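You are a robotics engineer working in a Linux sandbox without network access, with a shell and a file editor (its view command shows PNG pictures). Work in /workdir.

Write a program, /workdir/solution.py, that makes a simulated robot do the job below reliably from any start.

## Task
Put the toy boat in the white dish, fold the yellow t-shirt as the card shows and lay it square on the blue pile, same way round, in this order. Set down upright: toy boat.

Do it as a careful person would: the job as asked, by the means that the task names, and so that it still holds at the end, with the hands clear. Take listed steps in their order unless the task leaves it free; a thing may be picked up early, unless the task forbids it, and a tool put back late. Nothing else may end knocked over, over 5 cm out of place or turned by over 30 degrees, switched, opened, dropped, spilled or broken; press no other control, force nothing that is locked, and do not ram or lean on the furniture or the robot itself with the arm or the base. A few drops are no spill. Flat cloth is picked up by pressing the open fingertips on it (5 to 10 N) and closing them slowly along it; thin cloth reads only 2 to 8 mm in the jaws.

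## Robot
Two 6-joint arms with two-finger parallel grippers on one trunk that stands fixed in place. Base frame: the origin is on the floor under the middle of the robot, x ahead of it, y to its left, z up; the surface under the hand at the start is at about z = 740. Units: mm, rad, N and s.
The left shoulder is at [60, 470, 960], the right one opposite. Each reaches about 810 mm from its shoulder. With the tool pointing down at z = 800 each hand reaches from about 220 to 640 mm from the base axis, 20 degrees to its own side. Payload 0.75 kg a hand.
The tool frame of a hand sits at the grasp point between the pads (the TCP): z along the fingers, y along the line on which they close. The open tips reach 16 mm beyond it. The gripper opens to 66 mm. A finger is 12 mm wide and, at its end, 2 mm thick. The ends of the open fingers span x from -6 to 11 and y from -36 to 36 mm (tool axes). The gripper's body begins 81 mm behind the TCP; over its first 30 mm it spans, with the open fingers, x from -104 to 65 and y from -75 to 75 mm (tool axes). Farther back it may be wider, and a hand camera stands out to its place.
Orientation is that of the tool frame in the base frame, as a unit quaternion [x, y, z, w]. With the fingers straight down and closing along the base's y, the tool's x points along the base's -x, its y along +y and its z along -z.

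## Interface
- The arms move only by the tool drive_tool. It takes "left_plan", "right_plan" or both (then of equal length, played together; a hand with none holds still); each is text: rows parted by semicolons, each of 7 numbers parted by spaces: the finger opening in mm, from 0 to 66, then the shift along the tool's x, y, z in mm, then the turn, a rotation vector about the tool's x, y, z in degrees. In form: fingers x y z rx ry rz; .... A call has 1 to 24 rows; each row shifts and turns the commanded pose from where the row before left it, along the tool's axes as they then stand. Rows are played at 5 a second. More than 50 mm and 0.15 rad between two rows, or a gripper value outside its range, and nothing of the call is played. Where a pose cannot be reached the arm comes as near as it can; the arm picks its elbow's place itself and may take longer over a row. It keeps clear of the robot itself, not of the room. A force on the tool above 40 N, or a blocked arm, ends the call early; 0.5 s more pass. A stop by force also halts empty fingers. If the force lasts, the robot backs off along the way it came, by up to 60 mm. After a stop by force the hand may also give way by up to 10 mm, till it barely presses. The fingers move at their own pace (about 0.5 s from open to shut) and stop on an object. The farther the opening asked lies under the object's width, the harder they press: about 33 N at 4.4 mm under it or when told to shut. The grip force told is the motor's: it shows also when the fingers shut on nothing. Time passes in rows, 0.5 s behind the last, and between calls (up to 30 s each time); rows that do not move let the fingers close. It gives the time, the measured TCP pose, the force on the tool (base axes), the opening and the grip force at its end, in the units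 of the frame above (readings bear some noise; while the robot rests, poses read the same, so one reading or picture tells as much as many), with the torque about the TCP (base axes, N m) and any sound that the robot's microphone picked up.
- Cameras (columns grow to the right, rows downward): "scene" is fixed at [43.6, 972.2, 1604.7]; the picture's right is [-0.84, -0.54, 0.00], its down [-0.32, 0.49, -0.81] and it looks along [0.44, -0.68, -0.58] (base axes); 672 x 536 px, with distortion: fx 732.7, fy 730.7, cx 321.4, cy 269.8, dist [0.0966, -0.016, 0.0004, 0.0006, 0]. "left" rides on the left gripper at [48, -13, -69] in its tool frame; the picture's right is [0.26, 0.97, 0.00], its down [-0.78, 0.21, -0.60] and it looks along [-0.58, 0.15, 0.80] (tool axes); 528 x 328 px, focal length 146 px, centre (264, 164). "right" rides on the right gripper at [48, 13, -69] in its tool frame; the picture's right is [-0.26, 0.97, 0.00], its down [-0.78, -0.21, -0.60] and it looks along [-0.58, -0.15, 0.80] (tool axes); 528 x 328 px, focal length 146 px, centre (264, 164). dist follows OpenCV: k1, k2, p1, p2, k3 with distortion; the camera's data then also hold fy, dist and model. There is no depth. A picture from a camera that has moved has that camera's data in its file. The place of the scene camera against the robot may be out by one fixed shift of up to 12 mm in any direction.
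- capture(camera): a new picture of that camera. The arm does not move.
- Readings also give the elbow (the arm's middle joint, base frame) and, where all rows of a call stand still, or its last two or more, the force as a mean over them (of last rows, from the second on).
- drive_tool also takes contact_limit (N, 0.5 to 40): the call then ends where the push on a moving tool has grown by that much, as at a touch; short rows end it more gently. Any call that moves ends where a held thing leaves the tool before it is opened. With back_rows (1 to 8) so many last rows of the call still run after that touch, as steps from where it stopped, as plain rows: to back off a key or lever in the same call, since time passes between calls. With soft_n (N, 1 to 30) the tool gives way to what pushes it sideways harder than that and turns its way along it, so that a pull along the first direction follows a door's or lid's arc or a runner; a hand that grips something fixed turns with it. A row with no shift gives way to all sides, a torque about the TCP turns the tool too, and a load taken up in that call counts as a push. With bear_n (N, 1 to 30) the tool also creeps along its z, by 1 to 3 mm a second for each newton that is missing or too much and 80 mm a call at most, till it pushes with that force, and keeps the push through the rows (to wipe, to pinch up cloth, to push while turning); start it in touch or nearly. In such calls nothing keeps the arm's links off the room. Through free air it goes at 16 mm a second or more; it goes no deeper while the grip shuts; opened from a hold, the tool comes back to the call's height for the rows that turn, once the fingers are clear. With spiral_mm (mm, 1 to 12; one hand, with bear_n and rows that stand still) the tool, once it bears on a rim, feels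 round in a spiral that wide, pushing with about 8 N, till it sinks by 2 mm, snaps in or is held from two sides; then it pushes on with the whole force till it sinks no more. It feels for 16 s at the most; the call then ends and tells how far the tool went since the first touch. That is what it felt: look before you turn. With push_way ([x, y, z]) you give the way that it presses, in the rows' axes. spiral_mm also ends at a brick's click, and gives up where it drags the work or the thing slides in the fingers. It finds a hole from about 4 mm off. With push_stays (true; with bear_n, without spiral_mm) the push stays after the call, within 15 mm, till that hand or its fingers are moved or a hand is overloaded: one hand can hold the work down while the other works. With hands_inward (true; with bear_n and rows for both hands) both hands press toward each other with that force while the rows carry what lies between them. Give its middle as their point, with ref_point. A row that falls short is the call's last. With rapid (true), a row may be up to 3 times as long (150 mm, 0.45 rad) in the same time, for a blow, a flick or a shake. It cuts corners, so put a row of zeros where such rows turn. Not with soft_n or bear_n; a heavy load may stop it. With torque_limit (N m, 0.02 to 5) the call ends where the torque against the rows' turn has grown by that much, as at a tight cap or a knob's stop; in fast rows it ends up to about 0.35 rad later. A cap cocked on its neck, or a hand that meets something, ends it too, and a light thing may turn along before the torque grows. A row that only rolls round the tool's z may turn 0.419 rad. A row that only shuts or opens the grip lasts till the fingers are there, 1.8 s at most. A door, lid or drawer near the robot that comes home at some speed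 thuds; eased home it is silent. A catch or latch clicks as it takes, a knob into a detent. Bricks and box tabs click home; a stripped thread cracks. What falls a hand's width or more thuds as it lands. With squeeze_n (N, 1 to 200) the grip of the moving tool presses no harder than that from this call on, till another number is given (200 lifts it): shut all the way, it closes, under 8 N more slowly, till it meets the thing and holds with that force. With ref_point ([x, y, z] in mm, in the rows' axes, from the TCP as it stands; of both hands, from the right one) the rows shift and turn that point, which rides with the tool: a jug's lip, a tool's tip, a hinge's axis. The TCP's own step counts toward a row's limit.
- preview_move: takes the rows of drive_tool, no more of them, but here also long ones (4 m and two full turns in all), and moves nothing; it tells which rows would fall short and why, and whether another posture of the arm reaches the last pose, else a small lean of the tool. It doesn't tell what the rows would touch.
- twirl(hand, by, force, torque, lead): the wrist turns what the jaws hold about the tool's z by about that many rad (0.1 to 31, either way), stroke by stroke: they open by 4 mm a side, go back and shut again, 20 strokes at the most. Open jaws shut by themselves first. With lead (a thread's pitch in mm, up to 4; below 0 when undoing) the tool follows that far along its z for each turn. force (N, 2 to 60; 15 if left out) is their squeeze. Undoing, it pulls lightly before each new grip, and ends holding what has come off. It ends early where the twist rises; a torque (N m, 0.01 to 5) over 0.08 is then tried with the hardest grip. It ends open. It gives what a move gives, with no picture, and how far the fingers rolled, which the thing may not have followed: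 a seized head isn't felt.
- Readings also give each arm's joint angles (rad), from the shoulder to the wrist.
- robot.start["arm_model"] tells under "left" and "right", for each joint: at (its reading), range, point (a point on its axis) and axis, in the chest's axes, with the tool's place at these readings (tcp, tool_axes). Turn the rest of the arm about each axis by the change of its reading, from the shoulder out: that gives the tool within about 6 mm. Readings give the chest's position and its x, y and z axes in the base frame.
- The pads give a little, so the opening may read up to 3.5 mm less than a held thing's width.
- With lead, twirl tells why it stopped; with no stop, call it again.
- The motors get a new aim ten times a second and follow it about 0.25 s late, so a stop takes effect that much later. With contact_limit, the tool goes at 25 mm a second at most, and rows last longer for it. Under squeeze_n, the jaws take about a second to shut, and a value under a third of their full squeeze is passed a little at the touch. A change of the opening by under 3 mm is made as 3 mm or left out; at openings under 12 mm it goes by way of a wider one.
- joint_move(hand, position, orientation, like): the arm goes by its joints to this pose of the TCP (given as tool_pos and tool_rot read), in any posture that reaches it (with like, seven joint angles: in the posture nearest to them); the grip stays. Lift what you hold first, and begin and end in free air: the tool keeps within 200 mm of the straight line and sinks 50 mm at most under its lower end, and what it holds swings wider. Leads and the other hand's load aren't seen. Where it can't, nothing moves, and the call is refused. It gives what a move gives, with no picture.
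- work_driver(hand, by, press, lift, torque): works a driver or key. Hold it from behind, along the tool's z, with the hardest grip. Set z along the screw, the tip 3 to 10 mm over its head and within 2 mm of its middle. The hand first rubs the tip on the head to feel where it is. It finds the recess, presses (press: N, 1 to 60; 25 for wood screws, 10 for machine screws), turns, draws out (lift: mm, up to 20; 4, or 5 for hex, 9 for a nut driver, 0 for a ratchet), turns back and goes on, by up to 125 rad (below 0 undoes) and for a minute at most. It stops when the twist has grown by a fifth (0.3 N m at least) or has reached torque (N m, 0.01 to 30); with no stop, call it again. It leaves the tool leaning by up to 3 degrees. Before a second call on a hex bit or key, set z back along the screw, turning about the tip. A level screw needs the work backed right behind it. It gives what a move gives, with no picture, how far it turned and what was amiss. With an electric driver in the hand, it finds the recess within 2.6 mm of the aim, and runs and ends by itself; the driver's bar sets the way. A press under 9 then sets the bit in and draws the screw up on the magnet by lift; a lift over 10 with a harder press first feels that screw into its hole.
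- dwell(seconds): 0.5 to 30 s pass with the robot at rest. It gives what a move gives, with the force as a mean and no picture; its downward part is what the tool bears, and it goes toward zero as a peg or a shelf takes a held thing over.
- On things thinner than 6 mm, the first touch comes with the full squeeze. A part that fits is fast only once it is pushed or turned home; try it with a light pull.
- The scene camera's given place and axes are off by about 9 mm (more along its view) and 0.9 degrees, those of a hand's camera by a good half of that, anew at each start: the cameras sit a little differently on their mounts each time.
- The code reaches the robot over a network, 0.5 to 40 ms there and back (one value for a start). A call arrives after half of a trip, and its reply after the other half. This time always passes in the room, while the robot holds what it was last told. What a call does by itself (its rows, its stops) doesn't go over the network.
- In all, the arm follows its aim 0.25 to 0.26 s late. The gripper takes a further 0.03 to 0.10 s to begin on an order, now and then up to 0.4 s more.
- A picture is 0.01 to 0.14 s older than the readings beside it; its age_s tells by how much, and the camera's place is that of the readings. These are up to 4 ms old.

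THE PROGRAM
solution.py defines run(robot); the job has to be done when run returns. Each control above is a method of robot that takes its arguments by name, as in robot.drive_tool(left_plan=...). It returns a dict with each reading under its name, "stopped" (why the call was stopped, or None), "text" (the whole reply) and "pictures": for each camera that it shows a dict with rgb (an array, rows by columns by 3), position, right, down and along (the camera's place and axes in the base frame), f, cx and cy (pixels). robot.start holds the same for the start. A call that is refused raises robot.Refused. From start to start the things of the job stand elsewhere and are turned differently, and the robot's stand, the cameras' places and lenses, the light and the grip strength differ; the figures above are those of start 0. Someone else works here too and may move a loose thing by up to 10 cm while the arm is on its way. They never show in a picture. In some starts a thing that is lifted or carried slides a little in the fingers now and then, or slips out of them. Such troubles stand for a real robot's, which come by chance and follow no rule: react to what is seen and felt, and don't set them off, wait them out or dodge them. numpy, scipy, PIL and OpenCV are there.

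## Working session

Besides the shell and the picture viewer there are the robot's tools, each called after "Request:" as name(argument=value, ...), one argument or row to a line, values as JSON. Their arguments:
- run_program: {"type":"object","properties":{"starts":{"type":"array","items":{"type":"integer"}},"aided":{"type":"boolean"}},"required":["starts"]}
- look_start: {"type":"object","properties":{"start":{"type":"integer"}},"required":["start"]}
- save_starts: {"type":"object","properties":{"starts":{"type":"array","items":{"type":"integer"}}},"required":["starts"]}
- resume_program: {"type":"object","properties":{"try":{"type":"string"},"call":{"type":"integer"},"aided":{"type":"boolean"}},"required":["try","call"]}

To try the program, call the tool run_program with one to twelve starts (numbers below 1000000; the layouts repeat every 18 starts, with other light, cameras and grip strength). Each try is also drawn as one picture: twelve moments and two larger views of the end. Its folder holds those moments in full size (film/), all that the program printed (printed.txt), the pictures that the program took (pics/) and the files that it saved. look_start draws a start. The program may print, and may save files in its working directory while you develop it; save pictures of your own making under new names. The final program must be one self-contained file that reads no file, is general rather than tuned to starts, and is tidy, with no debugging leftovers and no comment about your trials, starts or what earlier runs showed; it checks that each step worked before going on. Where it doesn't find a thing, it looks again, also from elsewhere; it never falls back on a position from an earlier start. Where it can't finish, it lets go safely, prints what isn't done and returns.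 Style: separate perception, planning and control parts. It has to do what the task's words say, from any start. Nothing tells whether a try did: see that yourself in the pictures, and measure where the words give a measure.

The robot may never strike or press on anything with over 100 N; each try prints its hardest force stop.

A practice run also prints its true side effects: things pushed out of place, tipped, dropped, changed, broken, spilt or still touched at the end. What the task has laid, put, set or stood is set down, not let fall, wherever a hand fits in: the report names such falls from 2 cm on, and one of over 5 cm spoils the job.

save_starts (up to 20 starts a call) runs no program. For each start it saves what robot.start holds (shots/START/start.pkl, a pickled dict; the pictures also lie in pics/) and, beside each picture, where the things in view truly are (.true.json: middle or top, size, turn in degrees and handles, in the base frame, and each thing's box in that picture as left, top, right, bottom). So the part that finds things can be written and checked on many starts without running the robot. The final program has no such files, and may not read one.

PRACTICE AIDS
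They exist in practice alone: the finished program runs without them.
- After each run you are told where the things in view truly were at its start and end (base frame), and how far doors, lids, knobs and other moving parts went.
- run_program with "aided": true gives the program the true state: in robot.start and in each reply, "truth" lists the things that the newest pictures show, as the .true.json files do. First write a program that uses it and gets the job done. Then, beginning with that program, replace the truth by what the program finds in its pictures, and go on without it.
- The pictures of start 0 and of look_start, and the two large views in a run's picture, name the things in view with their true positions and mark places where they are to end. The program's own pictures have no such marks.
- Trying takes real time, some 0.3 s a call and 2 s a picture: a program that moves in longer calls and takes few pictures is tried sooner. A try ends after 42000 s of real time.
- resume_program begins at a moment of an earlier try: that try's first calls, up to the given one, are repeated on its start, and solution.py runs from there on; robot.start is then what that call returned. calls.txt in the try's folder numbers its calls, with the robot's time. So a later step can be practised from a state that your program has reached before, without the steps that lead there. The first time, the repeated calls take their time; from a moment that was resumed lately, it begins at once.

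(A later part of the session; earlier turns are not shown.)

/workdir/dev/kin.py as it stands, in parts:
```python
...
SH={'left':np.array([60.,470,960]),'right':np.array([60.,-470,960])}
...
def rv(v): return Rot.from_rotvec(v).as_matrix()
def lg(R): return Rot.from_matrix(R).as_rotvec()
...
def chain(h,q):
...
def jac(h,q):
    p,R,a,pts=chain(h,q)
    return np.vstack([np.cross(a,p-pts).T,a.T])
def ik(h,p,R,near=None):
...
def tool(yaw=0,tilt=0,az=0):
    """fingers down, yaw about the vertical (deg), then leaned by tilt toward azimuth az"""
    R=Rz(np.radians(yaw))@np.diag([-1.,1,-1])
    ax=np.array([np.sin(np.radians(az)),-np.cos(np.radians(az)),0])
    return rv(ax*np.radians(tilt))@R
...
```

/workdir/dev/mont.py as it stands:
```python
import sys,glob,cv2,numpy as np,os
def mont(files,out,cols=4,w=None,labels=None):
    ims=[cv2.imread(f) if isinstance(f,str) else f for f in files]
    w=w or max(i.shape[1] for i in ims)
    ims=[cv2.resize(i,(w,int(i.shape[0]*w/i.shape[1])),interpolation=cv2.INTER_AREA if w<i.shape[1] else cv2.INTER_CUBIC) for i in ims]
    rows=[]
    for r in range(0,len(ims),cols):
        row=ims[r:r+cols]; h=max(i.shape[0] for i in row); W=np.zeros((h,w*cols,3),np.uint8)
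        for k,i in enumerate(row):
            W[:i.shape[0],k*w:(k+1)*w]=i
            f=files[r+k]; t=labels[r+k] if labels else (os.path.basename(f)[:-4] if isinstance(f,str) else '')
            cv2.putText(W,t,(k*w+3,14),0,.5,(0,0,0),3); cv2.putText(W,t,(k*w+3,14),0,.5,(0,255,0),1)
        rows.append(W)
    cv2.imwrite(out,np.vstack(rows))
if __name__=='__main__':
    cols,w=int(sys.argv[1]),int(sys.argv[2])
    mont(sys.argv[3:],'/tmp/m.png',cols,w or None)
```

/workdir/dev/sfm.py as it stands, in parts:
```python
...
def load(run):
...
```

View /tmp/m.png

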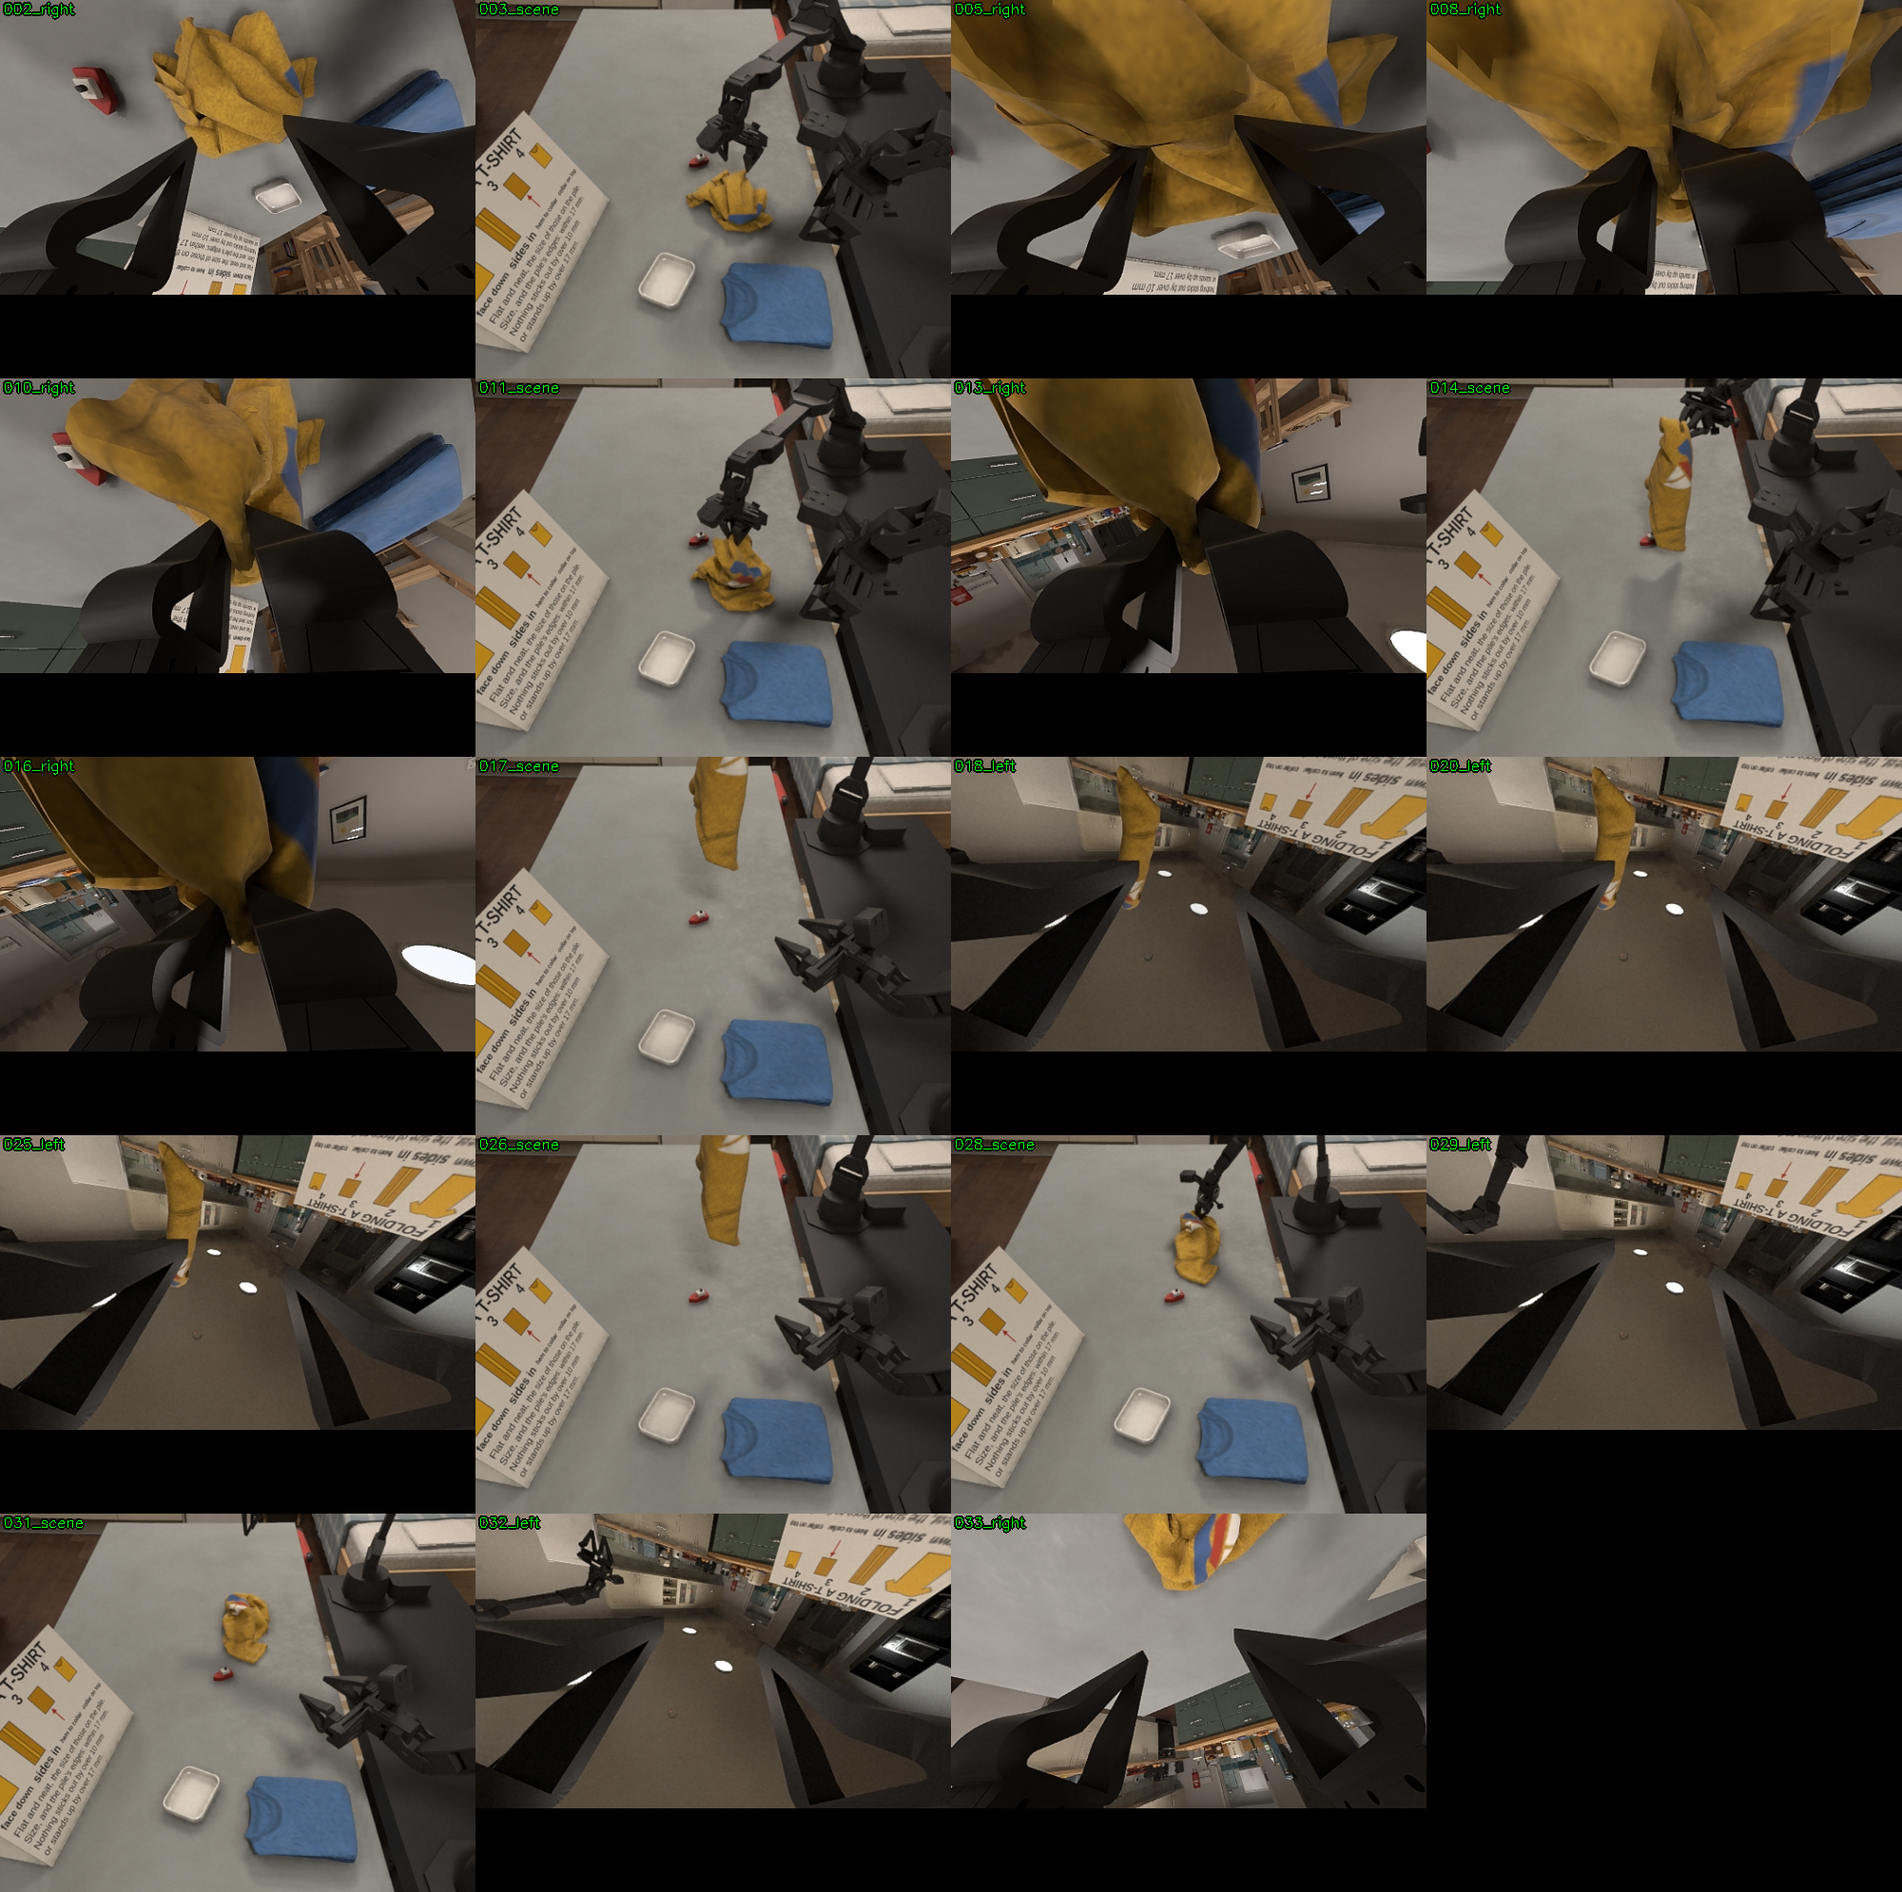

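```bash
cd /workdir; ls runs; for s in 13 2 3; do echo == $s; grep -o '^\[[0-9]*\] t=[0-9.]* real=[0-9]* [a-z]*' runs/004_start$s/out.txt | tr '\n' ';'; echo; grep -o "own_corners.*" runs/004_start$s/out.txt|head -2; grep -o "| r .*" runs/004_start$s/out.txt | sed -n '1,2p;7p'; done; python3 dev/mont.py 4 480 $(for s in 13 2 3; do ls runs/004_start$s/pics/{005_right,008_right,026_scene,031_scene}.png; done)
```

```text
002_start0
003_start0
003_start1
003_start2
003_start3
004_start1
004_start13
004_start2
004_start3
== 13
[4] t=4.4 real=33 pressed;[6] t=12.4 real=279 shut;[8] t=13.8 real=317 lift;[11] t=16.2 real=369 lift;[14] t=18.5 real=421 lift;[19] t=20.1 real=456 ;[24] t=24.1 real=541 ;[27] t=28.2 real=628 ;[31] t=35.6 real=723 ;
own_corners': [[433.0, -129.0, 1092.0], [446.0, -167.0, 1116.0], [511.0, -165.0, 1054.0], [419.0, -129.0, 1285.0]], 'lies_open': 0.11, 'neck': [496.0, -106.0, 1086.0]}
own_corners': [[426.0, -140.0, 1092.0], [439.0, -178.0, 1117.0], [511.0, -162.0, 1052.0], [419.0, -134.0, 1286.0]], 'lies_open': 0.12, 'neck': [484.0, -114.0, 1085.0]}
| r p=[295.  73. 762.] e=[ 6.  2. 14.] F=[ -5.4 -13.2  12.3] o=66.1
| r p=[300.  74. 761.] e=[11.  3. 13.] F=[4.2 6.8 9.7] o=8.0
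| r p=[ 428. -154. 1295.] e=[-2. -4. -5.] F=[-5.3 -6.  -6.7] o=7.2
== 2
[4] t=3.8 real=27 pressed;[6] t=11.1 real=179 shut;[8] t=12.5 real=205 lift;[11] t=15.0 real=251 lift;[14] t=17.2 real=290 lift;[19] t=18.8 real=316 ;[24] t=23.4 real=391 ;[27] t=27.7 real=467 ;[31] t=31.1 real=518 ;
own_corners': [[406.0, -72.0, 842.0], [393.0, -133.0, 1002.0], [441.0, -150.0, 1292.0], [519.0, -147.0, 870.0]], 'lies_open': 0.1, 'neck': [435.0, -185.0, 1086.0]}
own_corners': [[402.0, -71.0, 842.0], [389.0, -120.0, 1003.0], [438.0, -153.0, 1293.0], [496.0, -142.0, 865.0]], 'lies_open': 0.1, 'neck': [420.0, -183.0, 1087.0]}
| r p=[ 349. -174.  757.] e=[6. 5. 9.] F=[-1.  -1.9 12.1] o=66.0
| r p=[ 359. -185.  756.] e=[16. -6.  7.] F=[-0.4 -8.5  8.6] o=4.6
| r p=[ 427. -155. 1295.] e=[-3. -5. -5.] F=[-4.4 -6.3 -8.4] o=2.6
== 3
[4] t=3.7 real=30 pressed;[6] t=12.0 real=272 shut;[8] t=13.4 real=309 lift;[11] t=15.8 real=361 lift;[14] t=17.9 real=406 lift;[19] t=19.6 real=438 ;[24] t=23.5 real=511 ;[27] t=27.5 real=591 ;[31] t=30.5 real=627 ;
own_corners': [[495.0, -144.0, 882.0], [450.0, -91.0, 912.0], [428.0, -193.0, 1104.0], [524.0, -160.0, 1027.0]], 'lies_open': 0.12, 'neck': [460.0, -164.0, 1273.0]}
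own_corners': [[480.0, -136.0, 878.0], [436.0, -93.0, 909.0], [418.0, -195.0, 1102.0], [513.0, -162.0, 1022.0]], 'lies_open': 0.12, 'neck': [454.0, -163.0, 1269.0]}
| r p=[446. -46. 757.] e=[5. 3. 9.] F=[-1.8 -2.4  7.4] o=66.0
| r p=[442. -40. 758.] e=[ 1.  9. 10.] F=[3.5 7.1 9. ] o=8.5
| r p=[ 425. -150. 1295.] e=[-5.  0. -5.] F=[-5.1 -5.3 -7.6] o=7.1ls: cannot access 'runs/004_start13/pics/031_scene.png': No such file or directory
```

View /tmp/m.png

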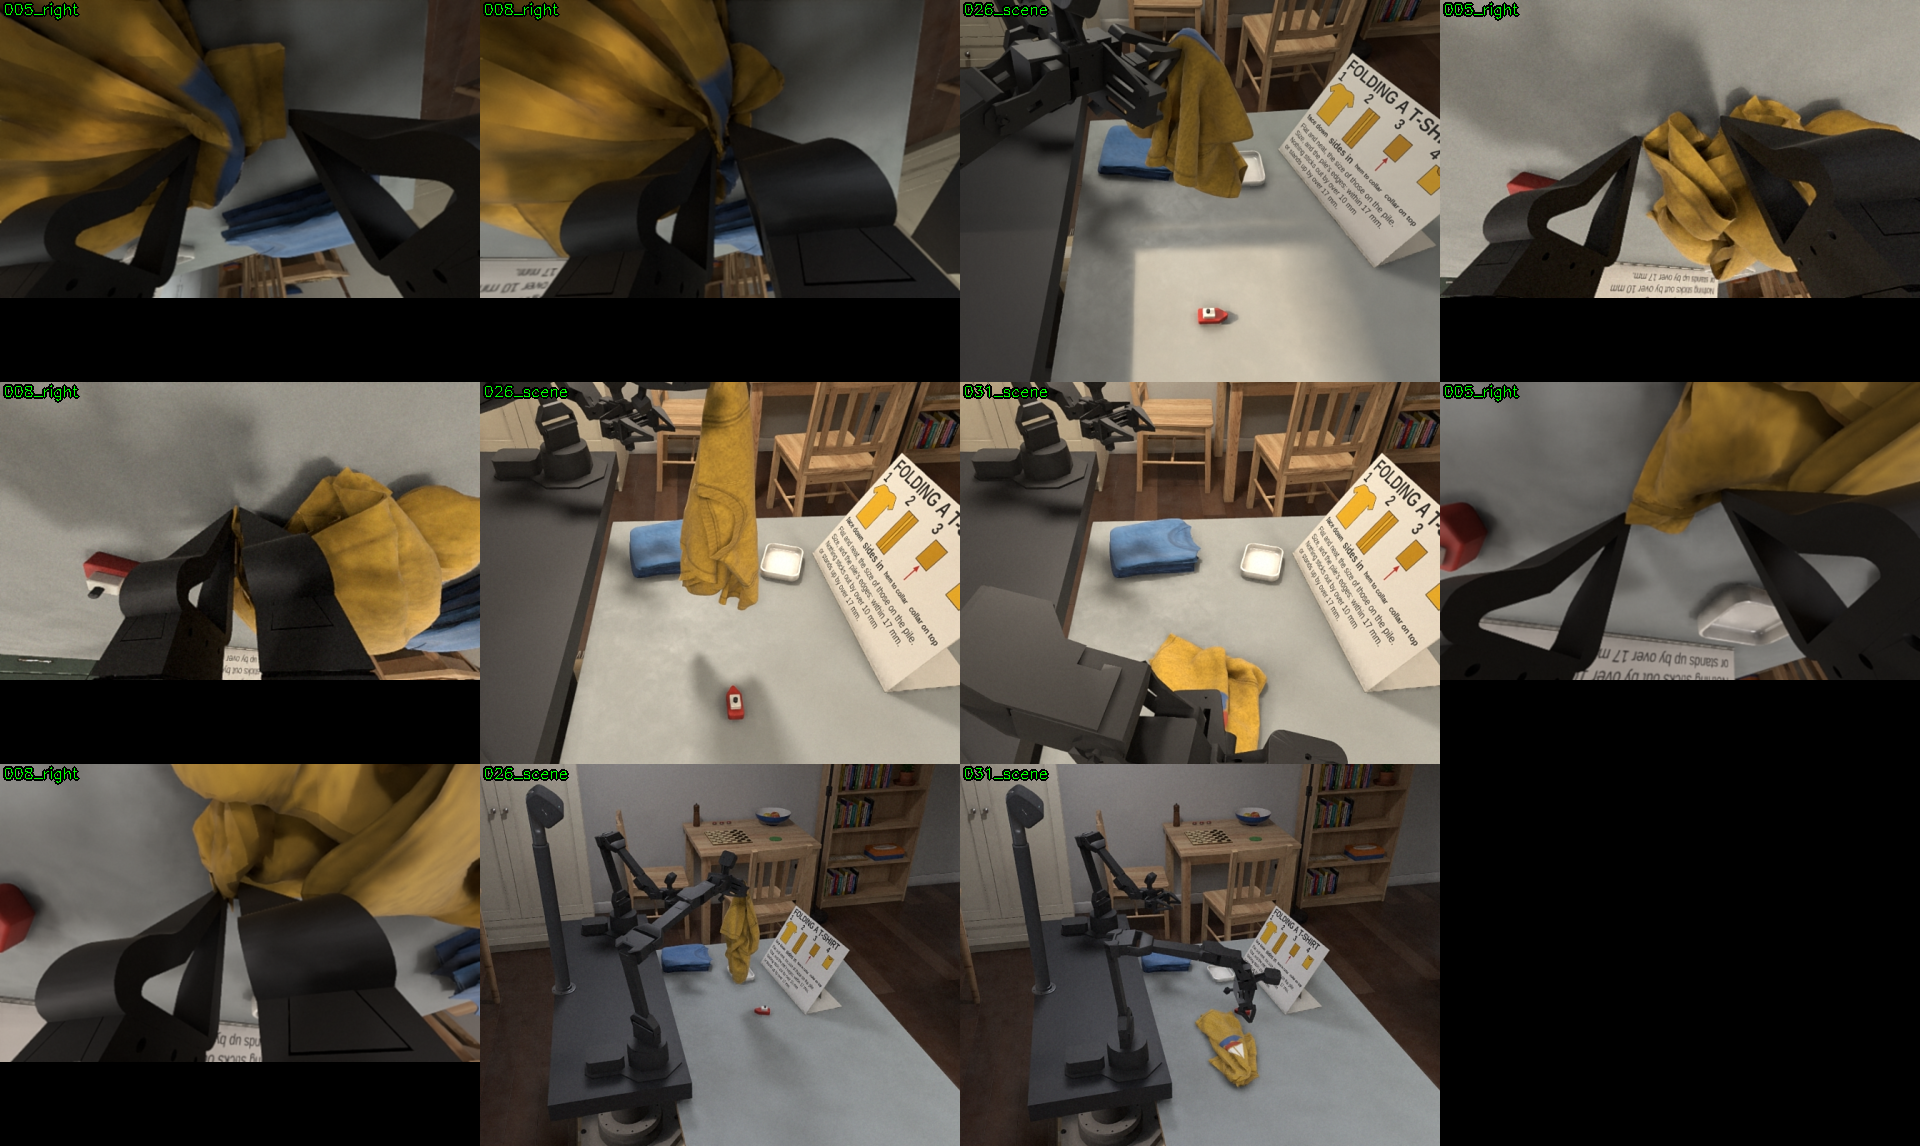

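```bash
cd /workdir/dev; cat > fric.py <<'EOF'
import pickle,numpy as np
from kin import *
np.set_printoptions(precision=1,suppress=True,linewidth=200)
def grav(h,q):
    p,R,a,pts=chain(h,q)
    ms=[(0.8,(pts[1]+pts[2])/2,2),(0.35,pts[2]*.67+pts[3]*.33,3),(0.45,pts[2]*.2+pts[3]*.8,4),(0.9,pts[3]+R[:,2]*90,6)]
    t=np.zeros(6)
    for m,c,n in ms:
        for j in range(n): t[j]+=a[j]@np.cross((c-pts[j])/1000,[0,0,-9.81*m])
    return t
for st in (0,1,2):
  L=[l for l in pickle.load(open(f'../runs/003_start{st}/log.pkl','rb')) if l['name']=='drive_tool']
  for h in SH:
    E=[];S=[];G=[];Tq=[]
    for a,l in zip(L,L[1:]):
        q=ik(h,l['p'][h],l['R'][h]); qc=ik(h,l['cp'][h],l['cR'][h])
        w=lg(l['cR'][h].T@a['cR'][h]); qb=ik(h,l['cp'][h]+(a['cp'][h]-l['cp'][h])*.2,l['cR'][h]@rv(w*.2))
        W=np.r_[l['r'][h+'_mean force'],np.array(l['r'][h+'_wrist_torque'])*1000]
        E.append(qc-q); S.append(qc-qb); G.append(grav(h,q)); Tq.append(jac(h,q).T@W/1000)
    E=np.array(E)*1000;S=np.array(S);G=np.array(G);Tq=np.array(Tq)
    s=''
    for j in range(6):
        ok=np.abs(S[:,j])>.012
        A=np.c_[np.sign(S[ok,j]),np.ones(ok.sum())]; x=np.linalg.lstsq(A,E[ok,j],rcond=None)[0]
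        s+=f' | {x[0]:5.1f} {x[1]:5.1f} ({np.std(E[ok,j]-A@x):.1f})'
    print(st,h[0],s)
    if st==1:
        for j in (0,1,2,3):
            print('  j',j,'S',(S[:,j]*1000).round().astype(int)); print('      E',E[:,j].round().astype(int))
EOF
python3 fric.py
```

```text
0 l  |   4.0   2.4 (4.5) |   6.9  -4.4 (6.2) |   4.1   3.6 (7.5) |   0.5  -2.4 (4.7) |  -0.3  -5.3 (6.7) |   7.2   2.0 (6.1)
0 r  |   4.1   3.9 (3.5) |   5.1   4.2 (8.5) |   5.6  -7.0 (8.7) |   0.8  -8.9 (7.4) |   1.9   2.4 (6.2) |   3.3   6.9 (8.1)
1 l  |   4.6   0.8 (4.2) |   7.2  -2.2 (7.0) |   5.8  -1.1 (8.2) |   1.9  -5.6 (6.3) |   1.7  -1.8 (6.0) |   5.4   2.9 (8.5)
  j 0 S [  26  -31  107    6   82 -126   71   54  -49  -13  -30  116    6   -3   15   14   -5   97  -20   23  -69    5  -57  -19   45]
      E [  8  -1  13   5  -1   0   1   7  -6  -4  -1   4   4 -12  12   3  -2  -1 -13   3  -1   4  -3  -5   9]
  j 1 S [ -12  165 -167   -4   96  124   36 -153  270 -143  158  -40   12  -79  217  -85   45    5   21   13   38   58   12  -22  -97]
      E [-12   4  10   5  12  -2  -5 -15  -2  -8   6 -12   2  -3   2 -12  12  -8  10  14   6   9   1 -22  -9]
  j 2 S [ -11 -306  197  -34  -66 -148  -87  218 -455  125 -251  146    8    2 -275  153 -115  -21   59    3  -64  -46  -43   27   64]
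      E [ -7  -3   2  -9 -18  -6  14  13   6  -9 -16   8   9  -1  -5   4 -19 -16   5  -1  -3  -8  -7  12   3]
  j 3 S [  12   26   53  -83 -179  192 -128  -42   71  -28   66 -236  135 -121  -27  -30  -75   80   76 -106   29  -68   71   70   12]
      E [-10 -13  -7  -8   5  -8  -4  -6  -3 -14  -7 -15   3  -2 -10 -15 -16   3  12   1  -4  -6  -5  -2  -7]
1 r  |   2.8   4.2 (4.7) |   6.0  -0.4 (6.1) |   6.4  -8.0 (6.6) |   0.9 -12.5 (6.8) |   0.8   4.3 (5.8) |   2.5   7.5 (9.4)
  j 0 S [  53  -21   -1  112  -64  -17   27  -32   32   54  -51  -19  -27  128  -60  147 -100   50  -52   96  -34   23 -117   26   22]
      E [ 16  -2   2   3   1   5  -2   3   3   9  -1  -1   4   5   7  10   5   9 -11   6   8   6  -1   8  12]
  j 1 S [-33  58  -4 -50  28  82  68 -29  14 -46  90  88 -97  57 147 -96 -45 117  75   0 -20  -4 126  -1  70]
      E [ -4   5 -13  -2  12   6  10 -20   5   5   9   2 -17  10   6  -1  -3  13   0  -4  -9  -3  -3 -13  -1]
  j 2 S [   7  -56  -29   84  -36  -53  -81    2   49   61 -112 -185  119  106 -333  135   22  -78 -136  -26   56   26  -88  -48 -170]
      E [-12 -13 -19  -8 -13 -22 -18  -6   2 -13 -27 -13  -5   1 -16   1  -2 -11   2 -17   6   2  -7 -20  -6]
  j 3 S [  20   28  -41 -182   23 -143   79  -28   25   32  -32   31   48 -597  117 -165   11  -48  -88   53   44  -22  201 -131  -11]
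      E [ -9  -8 -19  -7 -13 -17  -9 -22 -19  -7 -16 -13 -20   7 -17 -12 -24 -15 -21  -2  -8  -5 -15 -19 -20]
2 l  |   4.5   2.4 (3.9) |   6.5  -0.1 (6.2) |   7.0  -3.5 (7.5) |   2.3  -6.5 (5.8) |   0.8   1.8 (6.8) |   4.1   3.5 (6.5)
2 r  |   2.8   2.2 (4.8) |   6.6  -2.4 (5.7) |   5.1  -2.5 (7.4) |   1.7  -5.4 (8.1) |   0.2   0.9 (6.8) |   2.3   5.6 (7.6)
```

```bash
cd /workdir/dev; cat > fric2.py <<'EOF'
import pickle,numpy as np
from kin import *
from scipy.optimize import least_squares
np.set_printoptions(precision=1,suppress=True,linewidth=200)
for st in (0,1,2):
  L=[l for l in pickle.load(open(f'../runs/003_start{st}/log.pkl','rb')) if l['name']=='drive_tool']
  s0=pickle.load(open(f'../shots/{st}/start.pkl','rb'))
  for h in SH:
    p0=np.array(s0[h+'_tool_pos']); R0=Rot.from_quat(s0[h+'_tool_rot']).as_matrix()
    def res(x,raw=False):
        G=rv(x[3:6]); E=[];S=[]
        for a,l in zip(L,L[1:]):
            f=lambda p,R:ik(h,p0+x[:3]*1000+G@(p-p0),G@R)
            q=ik(h,l['p'][h],l['R'][h]); qc=f(l['cp'][h],l['cR'][h])
            w=lg(l['cR'][h].T@a['cR'][h]); qb=f(l['cp'][h]+(a['cp'][h]-l['cp'][h])*.2,l['cR'][h]@rv(w*.2))
            E.append(qc-q); S.append(np.tanh((qc-qb)/.01))
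        r=(np.array(E)-np.array(S)*x[6:])*1000
        return r if raw else r.ravel()
    x=least_squares(res,np.zeros(12)).x
    print(st,h[0],x[:3]*1000,np.degrees(x[3:6]),'nominal',np.degrees(lg(tool()@R0.T)),'d',x[6:]*1000,'sd',res(x,1).std(0))
    if st==1: print(res(x,1).T.round().astype(int))
EOF
python3 fric2.py
```

```text
0 l [ 1.1 -0.1  0.7] [-0.1  0.1  0.1] nominal [-0.9 -0.8  0.3] d [ 3.9  7.   5.7 -0.  -0.7  6.9] sd [4.3 6.1 6.7 4.7 6.3 6. ]
0 r [-0.6 -0.6  2.1] [0.6 0.  0.1] nominal [ 1.1 -0.8 -0.3] d [4.7 6.3 5.9 1.7 1.7 4.6] sd [3.1 8.6 8.3 5.  5.6 5.1]
1 l [ 0.2 -0.5  1.4] [-0.3  0.  -0. ] nominal [-1.  -0.8  0.2] d [4.8 6.5 7.4 2.  1.4 5.5] sd [4.6 7.  7.  5.8 5.5 7.9]
[[  3   3   8   0  -6   5  -5   2  -1  -1   3   0   1 -12   7   0   0  -7  -9  -2   4   2   2   0   3]
 [ -7  -1  17   8   4  -7 -11  -9  -7  -1   1  -5  -4   3  -4  -6   5 -12   4   7  -1   2  -4 -15  -3]
 [ -3   0  -7  -3 -13  -1  15   4   8 -18 -11  -2   2  -3  -1  -6 -14 -11  -5  -6   2  -4  -3   2  -6]
 [ -6 -10  -2   0  10  -5   2   1   0  -6  -3  -7   6   6  -3  -5  -7   4  16   7  -1   3  -1   1  -3]
 [  0  -5 -17  -3   1   0  -9  -5 -10   5   0  -1  -5   0  -5   3   3  10   2   0  -3 -10   1  -2  -4]
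 [  6   2   6   1 -11   4   0   3  -3  -2   1   3  -3 -20  12  12   9  -4 -17 -12   1   6   6   2   4]]
1 r [-0.1 -0.8  0.5] [0.6 0.3 0.1] nominal [ 1.1 -0.5 -0.2] d [3.2 6.9 5.9 1.7 1.4 3.6] sd [4.3 5.9 6.8 5.4 5.9 6.7]
[[  7  -3  -3  -6  -4   3  -8   1  -3   3   0   0   3   1   6   1  -1   3 -11  -1   7   0   1   1   4]
 [  2  -2 -11   0   3   1   2 -13  -2  10   3  -5  -8   4   0   3   5   5  -6  -8  -5  -3  -4  -9 -10]
 [ -9  -1  -6  -8   0 -10  -7   1   1 -15 -17   1  -5  -2  -2   1  -2  -1  14  -5   5   1   2  -8  11]
 [  3   5  -3   8  -3  -1   2  -8  -4   6  -2  -4  -9   4  -3  11  -7  -2 -10   6   1   6  -1  -6  -7]
 [  4  -2  -1   2  -8   6  -5  -9  -8   3  10  -7  -1  -6 -12  -4   1  -3 -18  -3  -4  -5  -6   4  -8]
 [  7 -12   1 -13  -9  -7  -9  -1   0   1   0  -5  12  -4   4  -7   5  12  -2   0   8  -1   3   7   6]]
2 l [0.2 0.2 1.1] [-0.3 -0.  -0. ] nominal [-1.1 -0.8  0.3] d [4.7 5.7 7.7 2.5 0.6 4.3] sd [3.4 7.3 6.6 4.9 6.3 5.2]
2 r [ 0.5 -0.1  0. ] [ 0.3 -0.   0.2] nominal [ 1.  -0.8 -0.2] d [2.7 7.4 6.8 2.1 0.4 3. ] sd [4.3 6.5 7.2 6.5 6.  6.1]
```

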